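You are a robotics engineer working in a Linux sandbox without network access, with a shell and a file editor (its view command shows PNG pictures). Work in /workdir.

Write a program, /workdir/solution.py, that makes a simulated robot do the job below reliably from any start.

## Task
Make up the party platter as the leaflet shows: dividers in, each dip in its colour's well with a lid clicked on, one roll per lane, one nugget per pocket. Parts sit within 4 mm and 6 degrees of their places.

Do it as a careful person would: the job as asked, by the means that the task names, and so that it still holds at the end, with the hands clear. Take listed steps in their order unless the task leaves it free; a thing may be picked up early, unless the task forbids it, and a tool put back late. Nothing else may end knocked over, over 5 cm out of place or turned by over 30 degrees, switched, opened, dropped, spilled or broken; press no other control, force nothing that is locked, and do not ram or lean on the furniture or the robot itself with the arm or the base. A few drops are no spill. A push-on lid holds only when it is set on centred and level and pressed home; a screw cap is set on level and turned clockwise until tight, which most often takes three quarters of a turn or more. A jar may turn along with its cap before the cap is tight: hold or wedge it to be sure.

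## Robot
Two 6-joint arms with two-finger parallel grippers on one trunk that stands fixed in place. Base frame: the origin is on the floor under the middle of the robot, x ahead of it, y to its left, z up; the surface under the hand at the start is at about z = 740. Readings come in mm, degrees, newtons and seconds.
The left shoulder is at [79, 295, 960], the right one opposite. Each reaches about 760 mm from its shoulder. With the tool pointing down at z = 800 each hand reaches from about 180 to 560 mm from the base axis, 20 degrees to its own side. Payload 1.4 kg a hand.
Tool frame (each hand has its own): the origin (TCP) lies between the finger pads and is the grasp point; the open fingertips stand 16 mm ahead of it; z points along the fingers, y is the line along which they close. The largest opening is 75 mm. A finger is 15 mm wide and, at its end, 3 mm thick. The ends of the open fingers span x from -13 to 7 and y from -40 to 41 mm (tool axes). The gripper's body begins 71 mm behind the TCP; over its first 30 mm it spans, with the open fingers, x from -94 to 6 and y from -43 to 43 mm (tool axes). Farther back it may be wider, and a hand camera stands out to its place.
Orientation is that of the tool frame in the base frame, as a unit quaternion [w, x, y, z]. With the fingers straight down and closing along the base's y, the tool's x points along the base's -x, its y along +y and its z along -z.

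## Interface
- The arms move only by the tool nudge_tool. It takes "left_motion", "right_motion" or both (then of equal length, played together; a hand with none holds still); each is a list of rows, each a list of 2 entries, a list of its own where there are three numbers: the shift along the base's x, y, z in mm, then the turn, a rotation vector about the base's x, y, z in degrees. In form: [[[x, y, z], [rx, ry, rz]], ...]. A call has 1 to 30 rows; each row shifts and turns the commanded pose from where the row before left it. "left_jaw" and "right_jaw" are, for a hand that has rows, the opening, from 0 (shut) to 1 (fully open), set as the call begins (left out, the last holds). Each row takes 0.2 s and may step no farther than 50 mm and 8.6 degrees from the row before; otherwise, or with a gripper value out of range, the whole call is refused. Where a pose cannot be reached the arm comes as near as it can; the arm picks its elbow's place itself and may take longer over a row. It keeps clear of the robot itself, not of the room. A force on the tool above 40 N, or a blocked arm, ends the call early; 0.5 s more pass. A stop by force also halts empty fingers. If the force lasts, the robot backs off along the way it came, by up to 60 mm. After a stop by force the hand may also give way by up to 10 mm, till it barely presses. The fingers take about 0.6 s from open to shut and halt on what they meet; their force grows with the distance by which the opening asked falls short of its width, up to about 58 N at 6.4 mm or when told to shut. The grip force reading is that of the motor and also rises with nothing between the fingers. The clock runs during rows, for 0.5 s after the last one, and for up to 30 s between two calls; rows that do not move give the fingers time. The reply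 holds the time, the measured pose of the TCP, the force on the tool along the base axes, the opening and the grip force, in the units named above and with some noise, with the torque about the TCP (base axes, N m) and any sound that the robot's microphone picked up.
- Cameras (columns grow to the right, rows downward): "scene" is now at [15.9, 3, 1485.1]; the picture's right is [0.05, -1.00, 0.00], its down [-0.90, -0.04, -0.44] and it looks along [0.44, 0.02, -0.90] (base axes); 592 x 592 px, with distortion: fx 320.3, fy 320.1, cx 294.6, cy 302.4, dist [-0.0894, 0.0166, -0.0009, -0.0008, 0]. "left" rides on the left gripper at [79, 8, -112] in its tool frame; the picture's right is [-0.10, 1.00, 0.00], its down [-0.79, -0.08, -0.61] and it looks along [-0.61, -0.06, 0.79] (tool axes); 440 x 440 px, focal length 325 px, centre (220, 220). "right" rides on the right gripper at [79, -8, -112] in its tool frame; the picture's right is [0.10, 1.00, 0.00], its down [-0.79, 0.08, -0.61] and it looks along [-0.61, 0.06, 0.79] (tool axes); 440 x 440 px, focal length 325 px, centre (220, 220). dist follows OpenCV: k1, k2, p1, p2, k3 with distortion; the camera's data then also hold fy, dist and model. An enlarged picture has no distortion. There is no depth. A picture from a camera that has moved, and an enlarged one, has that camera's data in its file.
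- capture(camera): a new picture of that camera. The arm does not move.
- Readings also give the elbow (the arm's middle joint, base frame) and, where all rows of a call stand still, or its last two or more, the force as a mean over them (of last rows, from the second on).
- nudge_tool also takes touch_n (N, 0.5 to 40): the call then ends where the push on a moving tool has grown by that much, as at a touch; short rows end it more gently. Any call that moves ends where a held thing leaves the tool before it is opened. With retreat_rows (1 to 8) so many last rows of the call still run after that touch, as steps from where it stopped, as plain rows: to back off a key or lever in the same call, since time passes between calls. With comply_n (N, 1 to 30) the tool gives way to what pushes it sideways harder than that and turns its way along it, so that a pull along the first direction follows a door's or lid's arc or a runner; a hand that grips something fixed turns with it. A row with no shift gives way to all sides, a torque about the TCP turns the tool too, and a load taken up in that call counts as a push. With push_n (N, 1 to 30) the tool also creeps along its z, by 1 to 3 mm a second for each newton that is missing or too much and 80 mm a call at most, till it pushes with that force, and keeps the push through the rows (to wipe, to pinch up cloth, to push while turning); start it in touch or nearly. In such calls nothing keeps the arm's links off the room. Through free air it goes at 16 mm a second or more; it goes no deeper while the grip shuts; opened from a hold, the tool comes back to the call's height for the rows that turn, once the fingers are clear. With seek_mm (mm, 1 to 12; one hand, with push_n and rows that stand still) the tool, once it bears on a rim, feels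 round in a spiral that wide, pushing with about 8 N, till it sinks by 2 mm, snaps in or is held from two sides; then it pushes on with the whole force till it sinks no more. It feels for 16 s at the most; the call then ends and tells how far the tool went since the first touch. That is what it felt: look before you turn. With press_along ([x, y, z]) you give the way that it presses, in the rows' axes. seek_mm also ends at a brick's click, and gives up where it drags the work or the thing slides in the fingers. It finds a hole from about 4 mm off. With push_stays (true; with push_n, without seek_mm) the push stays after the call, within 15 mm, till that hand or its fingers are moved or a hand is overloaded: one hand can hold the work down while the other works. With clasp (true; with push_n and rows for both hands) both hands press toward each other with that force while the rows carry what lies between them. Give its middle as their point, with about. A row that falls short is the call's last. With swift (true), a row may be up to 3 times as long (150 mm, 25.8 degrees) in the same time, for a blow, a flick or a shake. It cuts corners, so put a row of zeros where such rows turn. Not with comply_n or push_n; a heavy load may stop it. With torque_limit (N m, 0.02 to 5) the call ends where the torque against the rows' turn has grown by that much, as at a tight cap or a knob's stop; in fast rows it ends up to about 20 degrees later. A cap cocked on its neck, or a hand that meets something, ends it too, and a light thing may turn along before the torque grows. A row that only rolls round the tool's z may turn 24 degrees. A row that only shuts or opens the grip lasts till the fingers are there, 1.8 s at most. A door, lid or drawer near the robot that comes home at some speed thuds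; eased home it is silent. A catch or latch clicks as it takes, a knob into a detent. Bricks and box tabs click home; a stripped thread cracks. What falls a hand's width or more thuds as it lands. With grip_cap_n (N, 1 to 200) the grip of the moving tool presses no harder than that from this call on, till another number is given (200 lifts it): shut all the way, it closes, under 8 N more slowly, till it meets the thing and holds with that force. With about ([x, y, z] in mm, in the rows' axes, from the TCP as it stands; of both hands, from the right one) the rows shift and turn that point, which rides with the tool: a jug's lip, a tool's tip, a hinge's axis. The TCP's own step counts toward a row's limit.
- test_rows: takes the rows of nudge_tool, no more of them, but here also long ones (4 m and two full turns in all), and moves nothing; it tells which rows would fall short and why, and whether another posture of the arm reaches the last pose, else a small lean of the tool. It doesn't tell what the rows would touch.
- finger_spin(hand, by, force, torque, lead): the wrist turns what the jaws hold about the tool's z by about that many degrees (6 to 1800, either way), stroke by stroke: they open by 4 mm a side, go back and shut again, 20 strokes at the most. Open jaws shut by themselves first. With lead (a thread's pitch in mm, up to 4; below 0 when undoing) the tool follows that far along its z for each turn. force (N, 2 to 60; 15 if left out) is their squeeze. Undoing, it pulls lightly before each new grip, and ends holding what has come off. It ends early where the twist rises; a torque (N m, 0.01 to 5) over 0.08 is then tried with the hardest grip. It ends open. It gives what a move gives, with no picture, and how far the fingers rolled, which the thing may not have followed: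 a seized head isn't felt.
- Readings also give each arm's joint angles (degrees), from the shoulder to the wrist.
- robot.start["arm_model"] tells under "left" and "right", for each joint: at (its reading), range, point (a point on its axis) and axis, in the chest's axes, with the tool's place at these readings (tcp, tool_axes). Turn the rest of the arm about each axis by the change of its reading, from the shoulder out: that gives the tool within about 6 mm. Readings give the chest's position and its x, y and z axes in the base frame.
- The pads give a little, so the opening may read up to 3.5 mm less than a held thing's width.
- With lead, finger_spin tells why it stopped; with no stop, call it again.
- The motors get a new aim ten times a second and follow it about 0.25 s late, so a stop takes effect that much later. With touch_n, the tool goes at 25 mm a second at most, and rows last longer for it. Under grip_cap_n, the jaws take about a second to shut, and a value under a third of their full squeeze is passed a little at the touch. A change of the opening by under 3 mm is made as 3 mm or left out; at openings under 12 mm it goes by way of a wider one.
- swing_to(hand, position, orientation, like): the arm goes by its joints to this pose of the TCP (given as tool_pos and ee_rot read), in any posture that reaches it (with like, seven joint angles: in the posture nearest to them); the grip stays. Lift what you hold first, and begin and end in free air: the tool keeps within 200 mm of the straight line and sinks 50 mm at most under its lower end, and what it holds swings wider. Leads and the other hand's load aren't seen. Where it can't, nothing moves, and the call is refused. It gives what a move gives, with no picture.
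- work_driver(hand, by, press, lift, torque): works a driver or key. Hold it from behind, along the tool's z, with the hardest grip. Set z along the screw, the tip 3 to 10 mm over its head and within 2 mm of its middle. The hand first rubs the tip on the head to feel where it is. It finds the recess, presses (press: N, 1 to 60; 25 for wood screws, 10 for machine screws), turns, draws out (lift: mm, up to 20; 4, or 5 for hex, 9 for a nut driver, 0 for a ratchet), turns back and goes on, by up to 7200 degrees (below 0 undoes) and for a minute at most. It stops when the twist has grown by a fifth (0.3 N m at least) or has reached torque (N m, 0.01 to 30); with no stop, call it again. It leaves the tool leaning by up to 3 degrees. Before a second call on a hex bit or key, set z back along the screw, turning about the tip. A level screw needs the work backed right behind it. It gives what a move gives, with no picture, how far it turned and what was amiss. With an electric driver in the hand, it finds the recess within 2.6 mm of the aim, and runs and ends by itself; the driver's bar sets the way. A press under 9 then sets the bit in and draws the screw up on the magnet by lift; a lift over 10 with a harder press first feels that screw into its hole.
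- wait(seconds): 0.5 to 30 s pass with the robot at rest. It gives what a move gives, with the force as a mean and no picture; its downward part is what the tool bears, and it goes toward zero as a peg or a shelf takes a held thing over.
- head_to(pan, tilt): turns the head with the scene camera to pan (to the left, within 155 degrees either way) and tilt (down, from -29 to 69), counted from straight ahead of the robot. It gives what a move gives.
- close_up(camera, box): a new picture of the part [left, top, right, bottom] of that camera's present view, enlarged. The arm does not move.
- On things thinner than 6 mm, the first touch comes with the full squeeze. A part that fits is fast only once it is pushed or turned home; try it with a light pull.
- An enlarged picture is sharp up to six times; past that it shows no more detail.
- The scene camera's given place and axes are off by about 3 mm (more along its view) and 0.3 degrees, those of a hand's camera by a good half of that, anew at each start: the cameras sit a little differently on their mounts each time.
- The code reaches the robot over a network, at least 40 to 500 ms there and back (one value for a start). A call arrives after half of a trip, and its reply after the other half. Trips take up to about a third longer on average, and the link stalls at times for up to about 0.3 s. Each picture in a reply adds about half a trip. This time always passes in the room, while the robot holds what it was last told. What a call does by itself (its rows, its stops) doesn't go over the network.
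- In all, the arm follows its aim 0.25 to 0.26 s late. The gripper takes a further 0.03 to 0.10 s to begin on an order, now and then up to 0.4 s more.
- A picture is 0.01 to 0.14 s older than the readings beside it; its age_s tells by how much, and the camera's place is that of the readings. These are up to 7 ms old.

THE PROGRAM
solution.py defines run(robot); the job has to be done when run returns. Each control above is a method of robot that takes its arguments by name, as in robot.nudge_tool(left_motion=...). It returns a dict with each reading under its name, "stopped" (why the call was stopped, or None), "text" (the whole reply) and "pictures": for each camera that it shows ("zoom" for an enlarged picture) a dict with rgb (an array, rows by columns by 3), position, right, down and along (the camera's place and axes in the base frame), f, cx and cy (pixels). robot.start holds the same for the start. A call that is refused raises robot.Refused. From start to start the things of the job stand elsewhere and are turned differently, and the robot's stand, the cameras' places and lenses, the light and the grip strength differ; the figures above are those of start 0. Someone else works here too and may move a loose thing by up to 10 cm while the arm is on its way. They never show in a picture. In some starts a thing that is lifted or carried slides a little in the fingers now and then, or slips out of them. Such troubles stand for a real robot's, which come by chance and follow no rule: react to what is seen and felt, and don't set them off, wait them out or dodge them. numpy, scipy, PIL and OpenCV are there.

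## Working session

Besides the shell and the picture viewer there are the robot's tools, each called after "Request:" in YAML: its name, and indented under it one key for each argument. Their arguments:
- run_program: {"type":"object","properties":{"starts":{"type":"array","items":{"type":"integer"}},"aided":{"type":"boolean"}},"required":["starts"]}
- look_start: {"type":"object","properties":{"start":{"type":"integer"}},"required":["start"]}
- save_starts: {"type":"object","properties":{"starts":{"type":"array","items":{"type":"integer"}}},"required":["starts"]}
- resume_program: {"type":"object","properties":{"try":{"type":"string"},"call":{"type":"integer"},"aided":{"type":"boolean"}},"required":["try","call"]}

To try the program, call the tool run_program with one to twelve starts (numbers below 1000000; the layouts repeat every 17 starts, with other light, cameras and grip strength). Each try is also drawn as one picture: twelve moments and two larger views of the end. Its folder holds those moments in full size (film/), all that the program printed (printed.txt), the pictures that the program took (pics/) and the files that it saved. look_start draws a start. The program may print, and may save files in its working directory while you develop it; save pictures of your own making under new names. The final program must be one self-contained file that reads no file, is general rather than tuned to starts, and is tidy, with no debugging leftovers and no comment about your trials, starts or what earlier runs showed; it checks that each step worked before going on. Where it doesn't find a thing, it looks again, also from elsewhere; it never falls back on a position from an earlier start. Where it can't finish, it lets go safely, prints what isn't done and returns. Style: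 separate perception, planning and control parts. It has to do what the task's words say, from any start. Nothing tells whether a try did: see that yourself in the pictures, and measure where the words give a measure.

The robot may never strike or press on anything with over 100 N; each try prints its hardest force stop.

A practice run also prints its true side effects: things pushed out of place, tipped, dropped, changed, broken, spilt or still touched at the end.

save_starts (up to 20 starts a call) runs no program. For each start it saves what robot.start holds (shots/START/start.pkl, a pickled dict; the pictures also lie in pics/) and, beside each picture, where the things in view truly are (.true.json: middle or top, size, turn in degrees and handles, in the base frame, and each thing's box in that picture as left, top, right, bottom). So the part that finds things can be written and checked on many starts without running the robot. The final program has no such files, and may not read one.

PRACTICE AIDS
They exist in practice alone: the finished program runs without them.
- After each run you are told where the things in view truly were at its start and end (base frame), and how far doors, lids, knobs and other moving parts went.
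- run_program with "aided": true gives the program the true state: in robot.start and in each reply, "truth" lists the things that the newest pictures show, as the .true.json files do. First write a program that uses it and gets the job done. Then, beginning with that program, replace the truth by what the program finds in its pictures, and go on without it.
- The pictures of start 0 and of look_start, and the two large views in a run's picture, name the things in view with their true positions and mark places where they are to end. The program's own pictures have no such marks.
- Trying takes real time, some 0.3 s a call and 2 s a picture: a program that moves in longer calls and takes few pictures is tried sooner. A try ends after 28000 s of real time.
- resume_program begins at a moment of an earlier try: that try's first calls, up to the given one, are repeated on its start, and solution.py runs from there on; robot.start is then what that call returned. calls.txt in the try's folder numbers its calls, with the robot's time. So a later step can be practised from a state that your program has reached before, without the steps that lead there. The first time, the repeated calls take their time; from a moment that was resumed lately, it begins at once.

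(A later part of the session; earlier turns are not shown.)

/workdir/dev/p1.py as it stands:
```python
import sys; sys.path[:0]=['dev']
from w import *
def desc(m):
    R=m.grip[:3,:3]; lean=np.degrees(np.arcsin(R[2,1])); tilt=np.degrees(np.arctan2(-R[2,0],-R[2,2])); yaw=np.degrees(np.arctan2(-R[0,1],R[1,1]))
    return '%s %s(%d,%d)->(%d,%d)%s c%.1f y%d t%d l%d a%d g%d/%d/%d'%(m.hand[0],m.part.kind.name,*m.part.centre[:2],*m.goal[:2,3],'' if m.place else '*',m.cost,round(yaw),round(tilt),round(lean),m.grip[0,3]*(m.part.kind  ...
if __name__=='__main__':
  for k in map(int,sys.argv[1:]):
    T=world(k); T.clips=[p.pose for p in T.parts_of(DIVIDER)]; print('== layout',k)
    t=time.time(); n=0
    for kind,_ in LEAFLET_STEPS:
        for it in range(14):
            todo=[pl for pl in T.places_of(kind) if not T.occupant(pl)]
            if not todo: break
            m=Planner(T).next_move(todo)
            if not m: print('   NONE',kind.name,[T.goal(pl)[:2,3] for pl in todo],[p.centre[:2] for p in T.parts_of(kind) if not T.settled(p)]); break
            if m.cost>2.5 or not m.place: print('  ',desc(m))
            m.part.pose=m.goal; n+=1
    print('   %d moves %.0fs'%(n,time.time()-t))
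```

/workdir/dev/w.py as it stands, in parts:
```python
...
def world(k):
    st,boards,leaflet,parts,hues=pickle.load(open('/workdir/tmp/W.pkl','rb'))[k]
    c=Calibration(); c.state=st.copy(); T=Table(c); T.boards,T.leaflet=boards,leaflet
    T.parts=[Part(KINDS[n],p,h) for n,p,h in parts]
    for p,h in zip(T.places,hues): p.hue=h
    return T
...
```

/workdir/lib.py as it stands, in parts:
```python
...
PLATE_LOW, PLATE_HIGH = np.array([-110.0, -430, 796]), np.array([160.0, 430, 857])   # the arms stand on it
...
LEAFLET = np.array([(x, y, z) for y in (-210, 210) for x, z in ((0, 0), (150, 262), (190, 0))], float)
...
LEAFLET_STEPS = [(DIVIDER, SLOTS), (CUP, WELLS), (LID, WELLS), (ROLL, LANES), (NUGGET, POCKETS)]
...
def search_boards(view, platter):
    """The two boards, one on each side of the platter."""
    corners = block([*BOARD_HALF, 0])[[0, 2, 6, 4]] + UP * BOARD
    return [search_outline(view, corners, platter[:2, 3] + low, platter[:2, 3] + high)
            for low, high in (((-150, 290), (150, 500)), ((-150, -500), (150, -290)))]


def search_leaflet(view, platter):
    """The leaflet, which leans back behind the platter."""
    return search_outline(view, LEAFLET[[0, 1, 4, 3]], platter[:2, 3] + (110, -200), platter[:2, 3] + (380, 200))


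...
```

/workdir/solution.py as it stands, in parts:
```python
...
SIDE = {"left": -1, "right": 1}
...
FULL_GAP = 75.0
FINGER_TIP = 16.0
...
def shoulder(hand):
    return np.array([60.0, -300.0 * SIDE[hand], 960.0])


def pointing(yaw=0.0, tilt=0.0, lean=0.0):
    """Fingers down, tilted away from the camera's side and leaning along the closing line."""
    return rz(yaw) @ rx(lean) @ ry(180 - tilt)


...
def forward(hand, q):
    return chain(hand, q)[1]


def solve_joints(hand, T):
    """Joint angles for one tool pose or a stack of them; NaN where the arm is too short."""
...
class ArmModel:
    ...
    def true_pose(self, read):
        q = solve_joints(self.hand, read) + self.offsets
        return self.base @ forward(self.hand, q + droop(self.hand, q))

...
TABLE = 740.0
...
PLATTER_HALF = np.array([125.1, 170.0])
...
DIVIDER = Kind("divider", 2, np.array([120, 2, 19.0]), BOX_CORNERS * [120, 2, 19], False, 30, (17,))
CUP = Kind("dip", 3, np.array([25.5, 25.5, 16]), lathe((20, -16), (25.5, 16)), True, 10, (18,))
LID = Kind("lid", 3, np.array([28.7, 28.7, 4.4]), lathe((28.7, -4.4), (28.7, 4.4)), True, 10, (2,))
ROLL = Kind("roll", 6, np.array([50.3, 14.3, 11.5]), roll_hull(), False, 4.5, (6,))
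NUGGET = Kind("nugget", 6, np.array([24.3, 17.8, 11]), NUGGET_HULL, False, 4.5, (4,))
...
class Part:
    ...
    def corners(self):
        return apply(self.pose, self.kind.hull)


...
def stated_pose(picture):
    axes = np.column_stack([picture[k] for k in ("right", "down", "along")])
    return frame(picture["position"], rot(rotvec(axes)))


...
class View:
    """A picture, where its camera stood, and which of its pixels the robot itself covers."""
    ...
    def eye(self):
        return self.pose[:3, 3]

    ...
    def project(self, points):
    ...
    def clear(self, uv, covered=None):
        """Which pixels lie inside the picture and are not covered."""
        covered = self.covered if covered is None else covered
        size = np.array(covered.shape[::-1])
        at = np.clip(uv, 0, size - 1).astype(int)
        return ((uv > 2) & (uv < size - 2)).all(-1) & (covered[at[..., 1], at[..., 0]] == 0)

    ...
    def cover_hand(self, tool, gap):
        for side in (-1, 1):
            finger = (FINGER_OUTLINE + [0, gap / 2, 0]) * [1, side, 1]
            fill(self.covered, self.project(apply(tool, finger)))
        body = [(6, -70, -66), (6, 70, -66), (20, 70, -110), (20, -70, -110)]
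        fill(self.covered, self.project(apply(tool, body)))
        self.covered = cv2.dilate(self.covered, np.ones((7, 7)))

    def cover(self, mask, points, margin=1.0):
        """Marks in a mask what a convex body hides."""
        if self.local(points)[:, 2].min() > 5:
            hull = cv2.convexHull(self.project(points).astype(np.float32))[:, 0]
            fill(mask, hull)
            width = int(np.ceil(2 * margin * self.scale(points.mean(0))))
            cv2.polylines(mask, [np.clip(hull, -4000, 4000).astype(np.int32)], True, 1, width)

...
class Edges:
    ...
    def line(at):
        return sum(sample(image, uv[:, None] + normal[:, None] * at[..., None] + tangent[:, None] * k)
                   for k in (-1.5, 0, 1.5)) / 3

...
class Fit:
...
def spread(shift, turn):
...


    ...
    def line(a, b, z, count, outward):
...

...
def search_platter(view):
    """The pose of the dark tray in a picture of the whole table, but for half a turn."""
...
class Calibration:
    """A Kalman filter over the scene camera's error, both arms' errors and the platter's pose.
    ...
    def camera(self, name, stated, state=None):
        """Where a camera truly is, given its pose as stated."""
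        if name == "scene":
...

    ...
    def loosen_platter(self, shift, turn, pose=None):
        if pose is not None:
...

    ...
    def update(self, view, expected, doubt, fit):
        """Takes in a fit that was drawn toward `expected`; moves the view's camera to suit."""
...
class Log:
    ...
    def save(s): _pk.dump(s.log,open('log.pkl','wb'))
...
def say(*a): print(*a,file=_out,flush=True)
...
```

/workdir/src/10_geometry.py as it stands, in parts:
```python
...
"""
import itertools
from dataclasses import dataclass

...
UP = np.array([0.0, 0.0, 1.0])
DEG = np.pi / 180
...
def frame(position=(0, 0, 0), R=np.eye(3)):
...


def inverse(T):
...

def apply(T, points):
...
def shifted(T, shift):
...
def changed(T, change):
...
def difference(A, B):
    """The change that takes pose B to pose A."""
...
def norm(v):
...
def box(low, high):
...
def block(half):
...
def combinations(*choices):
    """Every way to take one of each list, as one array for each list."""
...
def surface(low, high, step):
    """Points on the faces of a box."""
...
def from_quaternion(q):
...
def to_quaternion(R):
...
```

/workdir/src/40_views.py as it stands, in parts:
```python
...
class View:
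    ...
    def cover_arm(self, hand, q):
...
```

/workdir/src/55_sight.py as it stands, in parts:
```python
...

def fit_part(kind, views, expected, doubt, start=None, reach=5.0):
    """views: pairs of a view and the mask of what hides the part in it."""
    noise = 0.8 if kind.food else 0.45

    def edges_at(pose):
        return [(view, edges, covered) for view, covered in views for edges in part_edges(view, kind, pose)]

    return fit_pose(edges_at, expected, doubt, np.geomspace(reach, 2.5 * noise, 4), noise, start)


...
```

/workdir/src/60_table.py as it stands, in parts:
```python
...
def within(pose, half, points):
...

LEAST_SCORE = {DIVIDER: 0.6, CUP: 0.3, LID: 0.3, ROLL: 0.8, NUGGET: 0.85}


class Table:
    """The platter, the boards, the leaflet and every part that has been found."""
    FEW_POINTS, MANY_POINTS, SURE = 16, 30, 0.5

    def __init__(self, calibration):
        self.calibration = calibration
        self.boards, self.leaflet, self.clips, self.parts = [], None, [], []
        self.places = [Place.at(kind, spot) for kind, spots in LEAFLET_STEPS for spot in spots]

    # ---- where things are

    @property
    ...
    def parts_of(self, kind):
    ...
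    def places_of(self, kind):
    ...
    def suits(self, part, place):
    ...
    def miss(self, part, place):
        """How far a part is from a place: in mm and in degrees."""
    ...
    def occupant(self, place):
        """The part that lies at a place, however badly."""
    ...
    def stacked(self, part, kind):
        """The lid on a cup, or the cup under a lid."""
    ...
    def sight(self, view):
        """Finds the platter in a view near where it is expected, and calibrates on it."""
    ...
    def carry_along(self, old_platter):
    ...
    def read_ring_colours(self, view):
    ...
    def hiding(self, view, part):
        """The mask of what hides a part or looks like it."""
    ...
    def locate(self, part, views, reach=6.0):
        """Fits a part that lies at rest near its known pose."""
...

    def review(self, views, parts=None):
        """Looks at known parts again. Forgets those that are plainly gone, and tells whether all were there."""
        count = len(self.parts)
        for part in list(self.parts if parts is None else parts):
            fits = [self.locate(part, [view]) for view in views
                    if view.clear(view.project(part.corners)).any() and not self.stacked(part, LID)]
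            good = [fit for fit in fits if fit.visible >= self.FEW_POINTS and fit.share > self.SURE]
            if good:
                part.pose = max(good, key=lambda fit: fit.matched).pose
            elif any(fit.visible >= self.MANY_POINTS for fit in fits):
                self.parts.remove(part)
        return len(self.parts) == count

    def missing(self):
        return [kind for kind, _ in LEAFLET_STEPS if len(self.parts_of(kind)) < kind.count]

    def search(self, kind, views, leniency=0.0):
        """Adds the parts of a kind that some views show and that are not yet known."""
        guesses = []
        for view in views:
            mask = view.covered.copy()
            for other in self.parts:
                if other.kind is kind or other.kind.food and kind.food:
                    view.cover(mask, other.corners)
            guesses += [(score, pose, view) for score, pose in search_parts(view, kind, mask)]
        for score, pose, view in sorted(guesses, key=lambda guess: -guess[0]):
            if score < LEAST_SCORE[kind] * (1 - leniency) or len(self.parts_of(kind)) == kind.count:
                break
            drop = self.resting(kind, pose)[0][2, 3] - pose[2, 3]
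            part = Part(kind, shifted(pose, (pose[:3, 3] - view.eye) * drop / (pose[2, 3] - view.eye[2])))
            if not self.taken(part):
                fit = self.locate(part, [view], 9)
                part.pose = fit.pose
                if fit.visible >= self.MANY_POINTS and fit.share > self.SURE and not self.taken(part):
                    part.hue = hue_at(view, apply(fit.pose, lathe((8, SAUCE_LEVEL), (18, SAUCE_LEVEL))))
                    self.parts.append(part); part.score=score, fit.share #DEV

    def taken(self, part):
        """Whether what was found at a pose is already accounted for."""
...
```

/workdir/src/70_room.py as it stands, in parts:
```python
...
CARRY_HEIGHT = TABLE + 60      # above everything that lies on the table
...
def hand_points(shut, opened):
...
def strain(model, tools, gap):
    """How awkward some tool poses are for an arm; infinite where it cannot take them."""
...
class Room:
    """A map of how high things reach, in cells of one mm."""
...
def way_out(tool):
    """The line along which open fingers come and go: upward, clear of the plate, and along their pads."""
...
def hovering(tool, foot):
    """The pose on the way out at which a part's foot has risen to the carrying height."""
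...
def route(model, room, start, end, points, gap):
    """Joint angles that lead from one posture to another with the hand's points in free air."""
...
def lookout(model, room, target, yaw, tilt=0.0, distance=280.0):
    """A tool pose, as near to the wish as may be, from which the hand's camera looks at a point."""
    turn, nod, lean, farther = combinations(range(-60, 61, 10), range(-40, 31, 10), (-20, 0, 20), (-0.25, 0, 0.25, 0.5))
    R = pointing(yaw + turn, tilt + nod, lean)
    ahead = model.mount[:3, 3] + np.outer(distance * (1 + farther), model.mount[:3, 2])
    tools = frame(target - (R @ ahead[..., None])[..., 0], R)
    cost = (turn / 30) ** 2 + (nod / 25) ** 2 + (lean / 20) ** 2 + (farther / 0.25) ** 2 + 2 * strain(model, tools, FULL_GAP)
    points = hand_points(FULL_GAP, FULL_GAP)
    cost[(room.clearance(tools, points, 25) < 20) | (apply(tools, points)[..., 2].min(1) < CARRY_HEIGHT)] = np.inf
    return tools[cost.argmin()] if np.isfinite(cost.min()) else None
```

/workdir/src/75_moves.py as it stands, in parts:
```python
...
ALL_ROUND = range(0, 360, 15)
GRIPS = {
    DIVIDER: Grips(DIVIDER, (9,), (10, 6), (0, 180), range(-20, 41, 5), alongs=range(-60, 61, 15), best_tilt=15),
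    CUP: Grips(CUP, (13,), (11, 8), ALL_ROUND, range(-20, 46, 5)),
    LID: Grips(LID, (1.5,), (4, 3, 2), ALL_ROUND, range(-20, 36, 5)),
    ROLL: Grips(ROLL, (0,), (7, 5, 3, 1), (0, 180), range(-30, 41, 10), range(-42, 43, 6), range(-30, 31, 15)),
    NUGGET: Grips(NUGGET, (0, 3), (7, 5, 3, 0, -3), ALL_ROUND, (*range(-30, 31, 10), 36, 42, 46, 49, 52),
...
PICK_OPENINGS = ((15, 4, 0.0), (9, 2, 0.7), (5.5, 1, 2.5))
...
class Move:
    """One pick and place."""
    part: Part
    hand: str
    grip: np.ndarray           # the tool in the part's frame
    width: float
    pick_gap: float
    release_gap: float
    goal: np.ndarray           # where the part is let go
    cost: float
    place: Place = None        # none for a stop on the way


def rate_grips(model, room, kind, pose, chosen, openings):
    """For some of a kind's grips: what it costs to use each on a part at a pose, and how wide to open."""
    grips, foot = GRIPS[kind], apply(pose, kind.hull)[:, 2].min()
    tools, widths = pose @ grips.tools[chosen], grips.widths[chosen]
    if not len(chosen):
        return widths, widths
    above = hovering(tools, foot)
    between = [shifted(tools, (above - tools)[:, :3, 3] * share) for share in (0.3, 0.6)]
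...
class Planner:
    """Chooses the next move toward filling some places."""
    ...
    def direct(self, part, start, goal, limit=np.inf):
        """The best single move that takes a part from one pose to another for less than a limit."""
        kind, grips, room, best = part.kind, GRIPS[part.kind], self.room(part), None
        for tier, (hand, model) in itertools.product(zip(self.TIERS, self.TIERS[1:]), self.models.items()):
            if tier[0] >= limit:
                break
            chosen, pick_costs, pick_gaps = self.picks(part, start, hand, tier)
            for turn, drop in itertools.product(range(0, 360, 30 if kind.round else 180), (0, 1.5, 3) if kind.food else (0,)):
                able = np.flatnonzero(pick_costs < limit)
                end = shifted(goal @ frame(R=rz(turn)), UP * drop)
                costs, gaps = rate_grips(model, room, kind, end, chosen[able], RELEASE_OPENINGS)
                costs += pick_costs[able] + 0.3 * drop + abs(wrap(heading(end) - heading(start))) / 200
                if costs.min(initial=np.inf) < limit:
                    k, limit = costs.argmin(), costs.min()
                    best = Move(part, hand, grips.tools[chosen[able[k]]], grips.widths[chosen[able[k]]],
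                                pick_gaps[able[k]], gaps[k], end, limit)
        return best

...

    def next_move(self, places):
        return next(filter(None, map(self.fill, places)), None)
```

```bash
cd /workdir && python3 - <<'E'
p='src/60_table.py'; s=open(p).read()
s=s.replace('''LEAST_SCORE = {DIVIDER: 0.6, CUP: 0.3, LID: 0.3, ROLL: 0.8, NUGGET: 0.85}
''','''# For each kind: the least score of its outline in a search, and the least share of its edges that must be found.
CONVINCING = {DIVIDER: (0.6, 0.7), CUP: (0.35, 0.45), LID: (0.35, 0.55), ROLL: (0.8, 0.6), NUGGET: (0.8, 0.78)}


def convincing(kind, fit, leniency=0.0):
    return fit.visible >= 16 and fit.share > CONVINCING[kind][1] * (1 - leniency)
''')
s=s.replace("    FEW_POINTS, MANY_POINTS, SURE = 16, 30, 0.5\n","    MANY_POINTS = 30\n")
a=s.index('    def review(self'); b=s.index('    def missing')
s=s[:a]+'''    def review(self, views, parts):
        """Looks at known parts again; gives those that are plainly not where they were."""
        gone = []
        for part in parts:
            fits = [self.locate(part, [view]) for view in views
                    if view.clear(view.project(part.corners)).any() and not self.stacked(part, LID)]
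            good = [fit for fit in fits if convincing(part.kind, fit, 0.2)]
            if good:
                part.pose = max(good, key=lambda fit: fit.matched).pose
            elif any(fit.visible >= self.MANY_POINTS for fit in fits):
                gone.append(part)
        return gone

    def forget(self, parts):
        self.parts = [part for part in self.parts if part not in parts]

    def around(self, part, distance):
        return [other for other in self.parts if other is not part and norm(other.centre - part.centre) < distance]

'''+s[b:]
s=s.replace("if score < LEAST_SCORE[kind] * (1 - leniency)","if score < CONVINCING[kind][0] * (1 - leniency)")
s=s.replace("fit.visible >= self.MANY_POINTS and fit.share > self.SURE and not self.taken(part)","fit.visible >= self.MANY_POINTS and convincing(kind, fit, leniency) and not self.taken(part)")
s=s.replace("; part.score=score, fit.share #DEV","")
open(p,'w').write(s)

p='src/70_room.py'; s=open(p).read()
s=s.replace("np.outer(distance * (1 + farther), model.mount[:3, 2])","np.outer(distance * (1 + farther), model.mount[:3, :3] @ [0, -0.17, 1])")
s=s.replace("from which the hand's camera looks at a point.","from which the hand's camera sees a point past the fingers.")
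open(p,'w').write(s)

p='src/75_moves.py'; s=open(p).read()
s=s.replace('''    grip: np.ndarray           # the tool in the part's frame
    width: float
''','''    choice: int                # of the kind's grips
''')
s=s.replace('''    goal: np.ndarray           # where the part is let go
    cost: float
    place: Place = None        # none for a stop on the way
''','''    goal: np.ndarray           # where the part is let go
    cost: float
    place: Place = None        # none for a stop on the way

    @property
    def grip(self):
        return GRIPS[self.part.kind].tools[self.choice]

    @property
    def width(self):
        return GRIPS[self.part.kind].widths[self.choice]
''')
s=s.replace('''Move(part, hand, grips.tools[chosen[able[k]]], grips.widths[chosen[able[k]]],
                                pick_gaps[able[k]], gaps[k], end, limit)''','''Move(part, hand, chosen[able[k]], pick_gaps[able[k]], gaps[k], end, limit)''')
s=s.replace("kind, grips, room, best = part.kind, GRIPS[part.kind], self.room(part), None","kind, room, best = part.kind, self.room(part), None")
s=s.replace('''    def next_move(self''','''    def still_possible(self, move):
        """Whether a move's grip suits its part as now seen; sets the opening anew."""
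        part = move.part
        (cost,), (gap,) = rate_grips(self.models[move.hand], self.room(part), part.kind, part.pose, [move.choice], PICK_OPENINGS)
        move.pick_gap = gap
        return np.isfinite(cost)

    def press(self, lid):
        """The hand and the tool pose that put shut fingertips on the middle of a lid."""
        R = pointing(*combinations(ALL_ROUND, range(-20, 36, 5)))
        lowest = np.c_[np.clip(-R[:, 2, 0] * 30, -4, 5), 0 * R[:, 2, 0], 0 * R[:, 2, 0] + FINGER_TIP]
        tools = frame(lid.centre + UP * LID.half[2] - (R @ lowest[..., None])[..., 0], R)
        costs = {hand: strain(model, tools, 0) + strain(model, hovering(tools, lid.centre[2]), 0) + 10 * (1 + R[:, 2, 2])
                 for hand, model in self.models.items()}
        hand = min(costs, key=lambda hand: costs[hand].min())
        return hand, tools[costs[hand].argmin()]

    def next_move(self''')
open(p,'w').write(s)
E
cat > src/65_cameras.py <<'E'
class Cameras:
    """Takes pictures, and marks in each what the robot and the leaflet cover."""

    def __init__(self, robot, arms, table):
        self.robot, self.arms, self.table = robot, arms, table
        self.whole_scene = None

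    def view(self, camera, picture):
        view = View(picture, self.table.calibration.camera(camera, stated_pose(picture)), camera)
        for arm in self.arms.values():
            if arm.hand == camera:
                view.cover_hand(view.pose @ inverse(arm.model.mount), arm.gap)
            else:
                view.cover_arm(arm.hand, arm.joints + arm.model.offsets)
        view.cover(view.covered, box(PLATE_LOW, PLATE_HIGH), 3)
        if self.table.leaflet is not None:
            view.cover(view.covered, apply(self.table.leaflet, LEAFLET), 4)
        return view

    def capture(self, camera):
        return self.view(camera, self.robot.capture(camera=camera)["pictures"][camera])

    def overview(self):
        self.whole_scene = self.capture("scene")
        return self.whole_scene

    def close_up(self, points):
        uv = self.whole_scene.project(points)
        size = np.array(self.whole_scene.covered.shape[::-1]) - 1
        half = min(np.ptp(uv, axis=0).max(), size.min()) / 2
        middle = np.clip((uv.min(0) + uv.max(0)) / 2, half, size - half)
        reply = self.robot.close_up(camera="scene", box=[int(v) for v in (*(middle - half), *(middle + half))])
        return self.view("scene", reply["pictures"]["zoom"])

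    def platter(self):
        return self.close_up(apply(self.table.platter, box((-135, -180, 15), (135, 180, 15))))

    def sides(self):
        y = self.table.platter[1, 3]
        return [self.close_up(box((160, y + side * 150, TABLE), (far, y + side * 560, TABLE)))
                for side, far in ((1, 820), (-1, 700))]


E
cat > src/80_arm.py <<'E'
# ======================================================================================
# Control: one arm
# ======================================================================================

class Setback(Exception):
    """A step did not go as planned; the job looks again and tries anew."""


class Arm:
    """Moves one arm to true poses, making up for its errors and for the friction in its joints."""
    STILL = [[0.0, 0.0, 0.0], [0.0, 0.0, 0.0]]
    SAG = np.array([0, -0.15, -0.03, -0.08, 0, 0])
    FRICTION = np.array([0.2, 0.35, 0.28, 0.18, 0.25, 0.25])

    def __init__(self, robot, hand, calibration):
        self.robot, self.hand, self.calibration = robot, hand, calibration
        self.reply = robot.start
        self.aim, self.aim_known = self.read_pose, False

    @property
    def model(self):
        return self.calibration.arm(self.hand)

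    @property
    def read_pose(self):
        return frame(self.reply[self.hand + "_tool_pos"], from_quaternion(self.reply[self.hand + "_ee_rot"]))

    @property
    def joints(self):
        return solve_joints(self.hand, self.read_pose)

    @property
    def pose(self):
        return self.model.true_pose(self.read_pose)

    @property
    def gap(self):
        return float(self.reply[self.hand + "_finger_gap"])

    def lose_aim(self):
        self.aim, self.aim_known = self.read_pose, False

    def send(self, rows, gap=None, **options):
        if gap is not None:
            options[self.hand + "_jaw"] = float(np.clip(gap / FULL_GAP, 0, 1))
        for first in range(0, len(rows), 30):
            self.reply = self.robot.nudge_tool(**{self.hand + "_motion": rows[first:first + 30]}, **options)
            if self.reply["stopped"] or "out of reach" in self.reply["text"]:
                self.lose_aim()
                raise Setback(f"the {self.hand} arm was stopped: {self.reply['stopped'] or 'out of reach'}")

    def follow(self, path, speed, gap=None):
        """Takes the aim through a list of joint angles, at most `speed` mm in a row."""
        if np.isnan(path).any():
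            raise Setback(f"the {self.hand} arm does not reach")
        rows, before = [], solve_joints(self.hand, self.aim)
        for q in path:
            size = np.linalg.norm(difference(forward(self.hand, q), self.aim).reshape(2, 3), axis=1)
            for between in np.linspace(before, q, int((size / [speed, min(speed / 3, 7)]).max()) + 2)[1:]:
                pose = forward(self.hand, between)
                rows.append(difference(pose, self.aim).reshape(2, 3).tolist())
                self.aim = pose
            before = q
        self.send(rows, gap)

    def track(self, path, speed, gap=None):
        """Takes the arm itself through a list of joint angles: the aim runs ahead by the joints' lag."""
        steps = np.diff(np.vstack([self.joints, path]), axis=0)
        lags = self.SAG + self.FRICTION * np.tanh(steps / 0.1)
        self.follow(np.vstack([self.joints + lags[0], path + lags]), speed, gap)

    def find_aim(self):
        """After the robot's own swing to where the arm is, its aim is known exactly. For free air only."""
        aim = self.read_pose
        try:
            self.reply = self.robot.swing_to(hand=self.hand, position=aim[:3, 3].tolist(),
                                             orientation=to_quaternion(aim[:3, :3]).tolist(),
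                                             like=np.insert(self.joints, 2, 0.0).tolist())
            self.aim, self.aim_known = aim, True
        except self.robot.Refused:
            self.lose_aim()

    def glide(self, goal, speed=10.0, gap=None):
        """Moves the tool along a straight line."""
        model, here = self.model, self.pose
        way = difference(goal, here)
        count = int(max(norm(way[:3]) / speed, norm(way[3:]) / 3)) + 1
        self.track(np.array([model.joints(changed(here, way * k / count)) for k in range(1, count + 1)]), 1.3 * speed, gap)

    def creep(self, goal):
        """Moves the aim slowly by what is still missing to a pose nearby."""
        q = self.model.joints(goal)
        if not np.isnan(q).any():
            q = solve_joints(self.hand, changed(self.aim, difference(forward(self.hand, q), self.read_pose)))
        self.follow([q], 2.5)

    def come_down(self, goal, way, entry, points, tolerance):
        """Comes down on a pose in stages, each of which makes up for the miss of the one before.

        It passes the height `entry` only once some points of the tool are in line within a tolerance.
        """
        for again in (True, True, False):
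            self.glide(shifted(goal, way * (entry + 14)), 6)
            for height in (8, 4.5, 2):
                self.creep(shifted(goal, way * (entry + height)))
            off = apply(self.pose, points) - apply(goal, points)
            if np.linalg.norm(np.cross(off, way), axis=1).max() < tolerance or not again:
                break
            self.glide(shifted(goal, way * (entry + 26)), 6)
        for height in np.linspace(entry, 0, int(entry / 8) + 3)[1:]:
            self.creep(shifted(goal, way * height))

    def set_gap(self, gap, force=200):
        self.send([self.STILL] * (3 if gap else 6), gap, grip_cap_n=force)

    def push_down(self, force):
        """Presses on what lies under the fingertips; tells whether it clicked."""
        self.send([self.STILL] * 10, push_n=force, press_along=[0, 0, -1])
        self.lose_aim()
        return "click" in self.reply["text"].lower()


E
cat > src/85_handling.py <<'E'
# ======================================================================================
# Control: taking, putting and pressing
# ======================================================================================

PARKED = np.array([-42.0, -8, 97, 72, 90, 0])


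@dataclass
class Load:
    """A part in a hand."""
    move: Move
    held: np.ndarray           # the part in the tool's frame
    origin: np.ndarray         # where it was taken from
    gap: float


class Hands:
    """Carries out single moves, one arm at a time, and checks each against the cameras and the readings."""

    def __init__(self, arms, table, cameras):
        self.arms, self.table, self.cameras = arms, table, cameras
        self.load = None

    # ---- through free air

    def outline(self, arm, gap):
        """Points of a hand and of what it holds, in the tool's frame."""
        points = hand_points(gap, gap)
        if self.load and self.load.move.hand == arm.hand:
            half = self.load.move.part.kind.half
            points = np.vstack([points, apply(self.load.held, surface(-half, half, 20))])
        return points

    def rise(self, arm):
        tool = arm.pose
        lowest = apply(tool, self.outline(arm, arm.gap))[:, 2].min()
        if lowest < CARRY_HEIGHT - 12:
            arm.glide(hovering(tool, lowest), 6)

    def go(self, arm, q, gap=None):
        self.rise(arm)
        if not arm.aim_known:
            arm.find_aim()
        room = Room(self.table, without=self.load.move.part if self.load else None)
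        widest = max(arm.gap, gap or 0)
        for stops in ([q], [PARKED * [0.3, 1, 1, 1, 1, 1], q]):
            legs = [route(arm.model, room, start, end, self.outline(arm, widest), widest)
                    for start, end in zip([arm.joints, *stops], stops)]
            if all(leg is not None for leg in legs):
                return arm.track(np.vstack(legs), 30 if self.load else 45, gap)
        raise Setback(f"the {arm.hand} arm finds no free way")

    def park(self, arm):
        if abs(arm.joints - PARKED).max() > 3:
            self.go(arm, PARKED)

    def travel(self, arm, tool, gap=None):
        for other in self.arms.values():
            if other is not arm:
                self.park(other)
        q = arm.model.joints(tool)
        if np.isnan(q).any():
            raise Setback(f"the {arm.hand} arm does not reach")
        self.go(arm, q, gap)

    def look_at(self, arm, target, yaw, tilt=0.0, distance=280.0):
        """A view of a point from the hand's camera, if the arm finds a pose for it."""
        tool = lookout(arm.model, Room(self.table), target, yaw, tilt, distance)
        if tool is not None:
            self.travel(arm, tool, FULL_GAP)
            return self.cameras.capture(arm.hand)

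    # ---- taking

    def approach(self, move):
        """Brings the hand over a part and looks at it and its neighbours from there."""
        arm, part = self.arms[move.hand], move.part
        self.travel(arm, hovering(part.pose @ move.grip, part.corners[:, 2].min()), move.pick_gap)
        view = self.cameras.capture(arm.hand)
        if within(self.table.platter, PLATTER_HALF, part.centre):
            self.table.sight(view)
        fit = self.table.locate(part, [view], 9)
        if not convincing(part.kind, fit, 0.2):
            raise Setback(f"the {part.kind.name} is not where it was")
        part.pose = fit.pose
        doubtful = self.table.review([view], self.table.around(part, 110))
        if doubtful and self.table.review([self.cameras.close_up(part.centre + block([130, 130, 0]))], doubtful):
            raise Setback(f"something near the {part.kind.name} has been moved")

    def take(self, move):
        arm, part, kind = self.arms[move.hand], move.part, move.part.kind
        tool, tips = part.pose @ move.grip, [[0, 0, FINGER_TIP]]
        above = hovering(tool, part.corners[:, 2].min())
        if abs(arm.gap - move.pick_gap) > 2:
            arm.set_gap(move.pick_gap)
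        entry = part.corners[:, 2].max() - apply(tool, tips)[0, 2]
        arm.come_down(tool, way_out(tool), entry, tips, min((move.pick_gap - move.width) / 2 - 1, 2.5))
        arm.set_gap(0, kind.grip_force)
        if not max(move.width - 8, 1.2) < arm.gap < move.width + 3:
            arm.set_gap(move.pick_gap)
            raise Setback(f"the fingers missed the {kind.name}")
        planned = inverse(move.grip)
        slid = difference(inverse(arm.pose) @ part.pose, planned) * [1, 0, 1, 0, 1, 0]
        self.load = Load(move, changed(planned, slid), part.pose, arm.gap)
        arm.glide(shifted(arm.pose, (above - tool)[:3, 3]), 6)
        self.check_hold()

    def holding(self):
        return self.arms[self.load.move.hand].gap > max(self.load.gap - 8, 1.2)

    def check_hold(self):
        if not self.holding():
            raise Setback(f"the {self.load.move.part.kind.name} slipped out")

    # ---- putting

    def look_at_load(self, on_platter):
        """Measures how the part lies in the hand, and where the platter is from here."""
        load, part, arm = self.load, self.load.move.part, self.arms[self.load.move.hand]
        part.pose = arm.pose @ load.held
        views = [self.cameras.capture(arm.hand)]
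        if on_platter:
            seen = self.table.sight(views[0])
            if not seen or part.kind is DIVIDER:
                views.append(self.cameras.platter())
                if not self.table.sight(views[1]) and not seen:
                    raise Setback("the platter is not where it was")
        tool = views[0].pose @ inverse(arm.model.mount)
        part.pose = tool @ load.held
        axes = np.kron(np.eye(2), tool[:3, :3])
        doubt = axes @ IN_HAND[part.kind] @ axes.T
        fit = fit_part(part.kind, [(view, self.table.hiding(view, part)) for view in views], part.pose, doubt, reach=7)
        if convincing(part.kind, fit, 0.3):
            part.pose = fit.pose
        load.held = inverse(arm.pose) @ part.pose

    def put(self, goal):
        """Sets the load down at a pose and draws the hand back."""
        load, part, arm = self.load, self.load.move.part, self.arms[self.load.move.hand]
        kind, relative = part.kind, inverse(self.table.platter) @ goal
        on_platter, foot = within(self.table.platter, PLATTER_HALF, goal[:3, 3]), goal[2, 3] - part.kind.half[2]
        self.travel(arm, hovering(goal @ inverse(load.held), foot))
        for _ in range(4):
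            self.check_hold()
            self.look_at_load(on_platter)
            goal = self.table.platter @ relative if on_platter else goal
            tool = goal @ inverse(load.held)
            ends = apply(load.held, [(x * kind.half[0] * (not kind.round), 0, 0) for x in (-1, 1)])
            arm.come_down(tool, way_out(tool), kind.entry, ends, 0.9 if kind is DIVIDER else 1.5)
            if kind.food or (arm.pose - tool)[2, 3] < 3.5:
                break
            arm.glide(hovering(tool, foot), 6)
        else:
            raise Setback(f"the {kind.name} does not go in")
        arm.set_gap(max(load.move.release_gap, arm.gap + 6))
        part.pose, self.load = arm.pose @ load.held, None
        arm.glide(hovering(tool, foot), 6)

    def check_put(self, move):
        """Sees where a part has come to rest."""
        arm, part, table = self.arms[move.hand], move.part, self.table
        if part.kind is DIVIDER:
            views = [self.look_at(arm, part.centre, 70 * SIDE[arm.hand], 0, 300), self.cameras.platter()]
        else:
            views = [self.cameras.capture(arm.hand)]
        views = [view for view in views if view and (not move.place or table.sight(view))]
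        fit = table.locate(part, views)
        if not convincing(part.kind, fit, 0.2):
            raise Setback(f"the {part.kind.name} is not where it was put")
        part.pose = fit.pose

    def press(self, lid, hand, tool):
        """Presses a lid home with shut fingertips."""
        arm, above = self.arms[hand], hovering(tool, lid.centre[2])
        self.travel(arm, above, 0)
        arm.come_down(shifted(tool, UP), UP, 2, [[0, 0, FINGER_TIP]], 2.5)
        for force in (14, 22, 30):
            lid.clicked = lid.clicked or arm.push_down(force)
        arm.glide(above, 6)

    def free(self):
        """Puts back what a hand still holds."""
        if self.load and self.holding():
            self.put(self.load.origin)
        elif self.load:
            self.table.forget([self.load.move.part])
            self.load = None


E
cat > src/90_job.py <<'E'
# ======================================================================================
# The job
# ======================================================================================

class Job:
    ALLOWED, AIMED_FOR = (4.0, 6.0), (2.6, 4.0)     # mm and degrees off a place
    TRIES_PER_PLACE = 6

    def __init__(self, robot):
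        self.calibration = Calibration()
        self.table = Table(self.calibration)
        self.arms = {hand: Arm(robot, hand, self.calibration) for hand in SIDE}
        self.cameras = Cameras(robot, self.arms, self.table)
        self.hands = Hands(self.arms, self.table, self.cameras)
        self.setbacks = 0

    # ---- looking

    def find_platter(self):
        """Gives a close view of the platter, after searching the whole table for it if need be."""
        view = self.cameras.platter()
        if self.table.sight(view):
            return view
        old = self.table.platter
        self.calibration.loosen_platter(10, 3, search_platter(self.cameras.overview()))
        self.table.carry_along(old)
        view = self.cameras.platter()
        if not self.table.sight(view):
            raise Setback("the platter is not to be seen")
        return view

    def survey(self):
        """Brings the knowledge of the table up to date, from the scene camera."""
        table = self.table
        for arm in self.arms.values():
            self.hands.park(arm)
        views = [self.find_platter(), *self.cameras.sides()]
        table.forget(table.review(views, table.parts))
        for kind in table.missing():
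            table.search(kind, views)
        return views

    def search_closely(self, views):
        """Looks for missing parts with the hands' cameras, first where the scene camera sees least."""
        table = self.table
        spots = [(x, board[1, 3] + y) for x in (195, 640, 420) for y in (70, -70) for board in table.boards]
        for x, y in spots + [(x, table.platter[1, 3]) for x in (195, 400)]:
            left = y > table.platter[1, 3]
            if any(kind.food == left for kind in table.missing()) or table.missing() and x == 420:
                arm = self.arms["left" if left else "right"]
                view = self.hands.look_at(arm, np.array([x, y, TABLE + 15]), 0, -30 if x < 300 else 0)
                views += [view] * bool(view)
                for kind in table.missing():
                    table.search(kind, views[-1:])
        for kind in table.missing():
            table.search(kind, views, leniency=0.3)

    def calibrate(self, arm):
        """Learns an arm's errors from views of the platter; they count only if it stayed in place."""
        for _ in range(3):
            before = copy.deepcopy(vars(self.calibration))
            centre = self.table.platter[:3, 3] + UP * 10
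            bearing = np.arctan2(*(centre - shoulder(arm.hand))[1::-1]) / DEG
            views = (self.hands.look_at(arm, centre, bearing + yaw * SIDE[arm.hand], tilt, distance)
                     for yaw, tilt, distance in ((0, 0, 300), (55, 10, 250), (-50, 0, 300), (-10, -20, 300)))
            sights = sum(bool(view) and self.table.sight(view) for view in views)
            self.hands.park(arm)
            if self.table.sight(self.cameras.platter()) and sights >= 3:
                return
            vars(self.calibration).update(before)
            self.survey()
        raise Setback(f"the {arm.hand} camera does not find the platter")

    def get_ready(self):
        table = self.table
        for arm in self.arms.values():
            arm.find_aim()
            arm.track(np.linspace(arm.joints, PARKED, 12)[1:], 45, FULL_GAP)
        overview = self.cameras.overview()
        self.calibration.loosen_platter(10, 3, search_platter(overview))
        table.read_ring_colours(self.find_platter())
        table.boards, table.leaflet = search_boards(overview, table.platter), search_leaflet(overview, table.platter)
        for arm in self.arms.values():
            self.calibrate(arm)
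        self.search_closely(self.survey())
        table.clips = [divider.pose for divider in table.parts_of(DIVIDER)]

    # ---- doing

    def in_place(self, place, limits):
        part = self.table.occupant(place)
        return bool(part) and self.table.suits(part, place) and all(np.less(self.table.miss(part, place), limits))

    def seated(self, place):
        return self.in_place(place, self.AIMED_FOR if place.tries < 3 else self.ALLOWED)

    def done(self, place):
        if place.kind is LID and self.table.occupant(place) and self.table.occupant(place).clicked:
            return True
        return self.seated(place) and place.kind is not LID

    def open_places(self, kind):
        places = self.table.places_of(kind)
        if kind is LID:
            places = [place for place, well in zip(places, self.table.places_of(CUP)) if self.in_place(well, self.ALLOWED)]
        return [place for place in places if not self.done(place) and place.tries < self.TRIES_PER_PLACE]

    def advance(self, places):
        """Does one thing toward filling some places; tells whether there was any."""
        place, planner = places[0], Planner(self.table, self.setbacks)
        if place.kind is LID and self.seated(place):
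            place.tries += 1
            lid = self.table.occupant(place)
            self.hands.press(lid, *planner.press(lid))
            return True
        move = planner.next_move([place for place in places if not self.seated(place)])
        if move:
            self.hands.approach(move)
            if Planner(self.table).still_possible(move):
                self.hands.take(move)
                (move.place or place).tries += bool(move.place)
                self.hands.put(move.goal)
                self.hands.check_put(move)
        return bool(move)

    def recover(self, setback):
        print("Trying anew:", setback)
        self.setbacks += 1
        self.hands.free()
        self.search_closely(self.survey())

    def do_step(self, kind):
        self.setbacks, setback = 0, None
        for _ in range(5 * kind.count + 6):
            try:
                if setback:
                    self.recover(setback)
                places, setback = self.open_places(kind), None
                if not places or not self.advance(places):
                    return
            except Setback as error:
                setback = error

    def work(self):
        self.get_ready()
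        for _ in range(3):
            for kind, _ in LEAFLET_STEPS:
                self.do_step(kind)
            self.search_closely(self.survey())
            if not any(self.open_places(kind) for kind, _ in LEAFLET_STEPS):
                break

    def report(self):
        undone = [place for place in self.table.places
                  if not (self.done(place) or place.kind is not LID and self.in_place(place, self.ALLOWED))]
        for place in undone:
            print(f"Not done: {place.kind.name} {self.table.places_of(place.kind).index(place) + 1}")
        if not undone:
            print("The platter is made up.")


def run(robot):
    job = Job(robot)
    try:
        job.work()
    except Setback as setback:
        print("Giving up:", setback)
    job.report()
E
python3 - <<'E'
p='/workdir/src/10_geometry.py'; s=open(p).read()
s=s.replace("import itertools\n","import copy\nimport itertools\n")
open(p,'w').write(s)
p='/workdir/src/55_sight.py'; s=open(p).read()
s=s.replace('''def fit_part(''','''# How far a part may lie from where it is expected in the hand, along the tool's axes.
IN_HAND = {DIVIDER: spread([3, 1, 1.5], [1, 2, 1]), CUP: spread([3, 1.5, 1.5], [2, 4, 2]), LID: spread([3, 1.5, 1], [2, 3, 2]),
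           ROLL: spread([4, 1.5, 1.5], [2, 4, 3]), NUGGET: spread([4, 2, 1.5], [4, 4, 8])}


def fit_part(''')
open(p,'w').write(s)
E
cat > dev/trace.py <<'E'

# ---- development tracing
import time as _t, traceback as _tb
def _desc(m):
    R=m.grip[:3,:3]; lean=np.degrees(np.arcsin(R[2,1])); tilt=np.degrees(np.arctan2(-R[2,0],-R[2,2])); yaw=np.degrees(np.arctan2(-R[0,1],R[1,1]))
    return '%s %s(%d,%d)->(%d,%d)%s c%.1f y%d t%d l%d a%d g%d/%d/%d'%(m.hand[0],m.part.kind.name,*m.part.centre[:2],*m.goal[:2,3],'' if m.place else '*',m.cost,round(yaw),round(tilt),round(lean),m.grip[0,3]*(m.part.kind in(ROLL,DIVIDER)),m.width,m.pick_gap,m.release_gap)
def _wrap(cls,name,before=None,after=None):
    f=getattr(cls,name)
    def g(*a,**k):
        c=before(*a,**k) if before else None
        o=f(*a,**k)
        if after: after(o,c,*a,**k)
        return o
    setattr(cls,name,g)
_S={'lag':[],'fits':[],'n':0}
def _n(): return '#%d'%(len(_S['log'].log)-1)
def _ap(o,c,s,m): say('  seen',difference(m.part.pose,c),_S['fit'])
def _ab(s,m): say(_n(),'t%d'%s.arms[m.hand].reply['t'],'MOVE',_desc(m)); return m.part.pose
_wrap(Hands,'approach',_ab,_ap)
_fp=fit_part
def fit_part(kind,views,expected,doubt,start=None,reach=5.0):
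    f=_fp(kind,views,expected,doubt,start,reach); _S['lastfit']=(kind.name,f.matched,f.visible); return f
def _loc(o,c,s,part,views,reach=6):
    if reach==9 or _S.get('want'): _S['fit']=(o.matched,o.visible)
_wrap(Table,'locate',None,_loc)
def _si(o,c,s,v): say('  sight',_n(),v.camera,o,_S['pf'],difference(v.pose,c)[:3]) if not o or _S.get('v') else None
_pf=fit_platter
def fit_platter(*a,**k): f=_pf(*a,**k); _S['pf']=(f.matched,f.visible); return f
_wrap(Table,'sight',lambda s,v:v.pose,_si)
_wrap(Hands,'look_at_load',lambda s,p:s.load.held,lambda o,c,s,p:say('  held',_n(),difference(s.load.held,c),_S['lastfit'],'platter',_S.get('pf'),'gap',s.arms[s.load.move.hand].gap))
def _cd(s,*a): _S['cd']=len(_S['log'].log)
_wrap(Arm,'come_down',_cd,lambda o,c,s,goal,*a:say('  down',_n(),len(_S['log'].log)-_S['cd'],'miss',difference(s.pose,goal),'lag',difference(s.aim,s.read_pose)[:3]))
_wrap(Arm,'set_gap',None,lambda o,c,s,gap,force=200:say('  shut',s.gap,s.reply[s.hand+'_finger_force']) if gap==0 else None)
_wrap(Arm,'push_down',lambda s,f:s.pose,lambda o,c,s,f:say('  push',f,o,difference(s.pose,c)[:3],s.reply[s.hand+'_contact_force']))
def _cp(o,c,s,m): say('  put',_n(),_S['fit'],difference(m.part.pose,s.table.goal(m.place) if m.place else m.goal)[:3],np.array(s.table.miss(m.part,m.place)) if m.place else ''); _S['want']=0
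_wrap(Hands,'check_put',lambda s,m:_S.update(want=1),_cp)
_wrap(Job,'recover',lambda s,e:say(_n(),'SETBACK',e,_S.get('fit')))
_wrap(Job,'survey',None,lambda o,c,s:say(_n(),'survey',[len(s.table.parts_of(k)) for k,_ in LEAFLET_STEPS]))
_wrap(Hands,'look_at',None,lambda o,c,s,arm,t,*a:say(_n(),'look',arm.hand,t,bool(o)) if not o or _S.get('ready') else None)
def _rd(o,c,s): _S['ready']=1; say('ready',[len(s.table.parts_of(k)) for k,_ in LEAFLET_STEPS],'platter',s.calibration.state[30:],'offsets',s.calibration.state[9:12],s.calibration.state[21:24])
_wrap(Job,'get_ready',None,_rd)
_wrap(Table,'review',None,lambda o,c,s,v,p:say('  gone',_n(),[(q.kind.name,q.centre) for q in o]) if o else None)
def _fo(o,c,s,path,speed,gap=None): _S['lag'].append((s.hand,c,np.array(path),s.joints,solve_joints(s.hand,s.aim),speed,s.aim_known))
_wrap(Arm,'follow',lambda s,*a,**k:s.joints,_fo)
def _se(o,c,s,*a,**k):
    x={k:v for k,v in s.reply.items() if k.split('_')[0].split()[0] not in('left','right','chest','head','t','text','truth','pictures') and v}
    if x: say('  reply',_n(),x)
_wrap(Arm,'send',None,_se)
def _cv(o,c,s,camera,picture): _S.setdefault('views',[]).append((len(_S['log'].log)-1,camera,s.table.calibration.state.copy(),s.table.calibration.covariance.copy(),[(p.kind.name,p.pose,p.hue) for p in s.table.parts],{h:a.reply for h,a in s.arms.items()}))
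_wrap(Cameras,'view',None,_cv)
def _rp(s):
    T=s.table; _S['world']=(T.boards,T.leaflet,T.clips,[p.hue for p in T.places])
    say('END',_n(),'t',s.arms['left'].reply['t'],[(pl.kind.name[0],*np.round(T.miss(T.occupant(pl),pl),1).tolist()) if T.occupant(pl) else None for pl in T.places]); say('platter',s.calibration.state[30:])
_wrap(Job,'report',_rp)
_wrap(Job,'__init__',None,lambda o,c,s,r:_S.update(job=s))
_run=run
def run(robot):
    robot=_S['log']=Log(robot); t0=_t.time()
    try: _run(robot)
    except Exception: say(_tb.format_exc()); print('CRASH',_tb.format_exc()[-600:])
    finally:
        T=_S['job'].table; say('real %.0f s'%(_t.time()-t0)); robot.save(); _pk.dump({'lag':_S['lag'],'views':_S.get('views'),'world':(T.boards,T.leaflet,T.clips,[p.hue for p in T.places])},open('dev.pkl','wb'))
E
./build.sh dev/trace.py && python3 -c "
import solution" && rm -f out.txt
```

```text
(no output)
```

Request:
run_program:
  starts: [8]

```text
start 8: the program ran to its end; ended at 2727 s after 1780 calls; force stops 1, the hardest at 40 N; side effects: party roll0 broken; party nugget4 is still touched; picture: runs/015_start8/film.png
truly, at the start (base frame, mm): party platter middle [400.0, 34.0, 755.0], turned -90.0 degrees; platter divider middle [395.0, -343.0, 767.0], turned -90.0 degrees; platter divider middle [395.0, -389.0, 767.0], turned -90.0 degrees; golden spring roll middle [250.0, 401.0, 760.0], turned -87.0 degrees; golden spring roll middle [308.0, 407.0, 760.0], turned -92.0 degrees; golden spring roll middle [366.0, 401.0, 760.0], turned -89.0 degrees; golden spring roll middle [375.0, 492.0, 753.0], turned 0.0 degrees; golden spring roll middle [493.0, 469.0, 760.0], turned 85.0 degrees; golden nugget middle [250.0, 270.0,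 759.0], turned -85.0 degrees; golden nugget middle [308.0, 278.0, 759.0], turned -96.0 degrees; golden nugget middle [366.0, 270.0, 759.0], turned 92.0 degrees; golden nugget middle [429.0, 381.0, 759.0], turned 159.0 degrees; golden nugget middle [633.0, 299.0, 751.0], turned -97.0 degrees; golden nugget middle [562.0, 306.0, 759.0], turned 83.0 degrees; chilli dip cup middle [385.0, -189.0, 764.0], turned -90.0 degrees; mustard dip cup middle [480.0, -189.0, 764.0], turned -90.0 degrees
truly, at the end (base frame, mm): party platter middle [401.0, 32.0, 755.0], turned -90.0 degrees; platter divider middle [402.0, -11.0, 765.0], turned -90.0 degrees; platter divider middle [402.0, 74.0, 765.0], turned -90.0 degrees; golden spring roll middle [421.0, 140.0, 758.0], turned -88.0 degrees; golden spring roll middle [462.0, 139.0, 758.0], turned -93.0 degrees; golden spring roll middle [501.0, 141.0, 758.0], turned -90.0 degrees; golden spring roll middle [341.0, 139.0, 758.0], turned -91.0 degrees; golden spring roll middle [383.0, 138.0, 758.0], turned 87.0 degrees; golden spring roll middle [303.0, 137.0, 758.0], turned -90.0 degrees; golden nugget middle [480.0, -47.0, 757.0], turned -3.0 degrees; golden nugget middle [324.0, -103.0, 757.0], turned -176.0 degrees; golden nugget middle [404.0, -45.0, 757.0], turned -178.0 degrees; golden nugget middle [480.0, -105.0, 757.0], turned -179.0 degrees; golden nugget middle [603.0, 295.0, 775.0], turned -92.0 degrees; golden nugget middle [403.0, -104.0, 757.0], turned -3.0 degrees; chilli dip cup middle [323.0, 31.0, 762.0], turned -89.0 degrees
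Trying anew: the divider does not go in
Trying anew: the divider does not go in
Trying anew: the divider does not go in
Trying anew: the divider does not go in
Trying anew: the fingers missed the roll
Trying anew: the fingers missed the roll
Trying anew: the platter is not where it was
Trying anew: the platter is not where it was
Trying anew: the nugget is not where it was
Trying anew: the nugget is not where it was
Trying anew: the nugget is not where it was
Trying anew: the left arm was stopped: stopped in row 11 (left hand): the force on the tool passed its limit at 40 N (the readings are from after the stop); the commanded pose is now the measured one
Trying anew: the left arm does not reach
Trying anew: the left arm does not reach
Trying anew: the left arm does not reach
Trying anew: the left arm does not reach
Giving up: the left arm does not reach
Not done: lid 1
Not done: lid 2
Not done: lid 3
Not done: nugget 6
```

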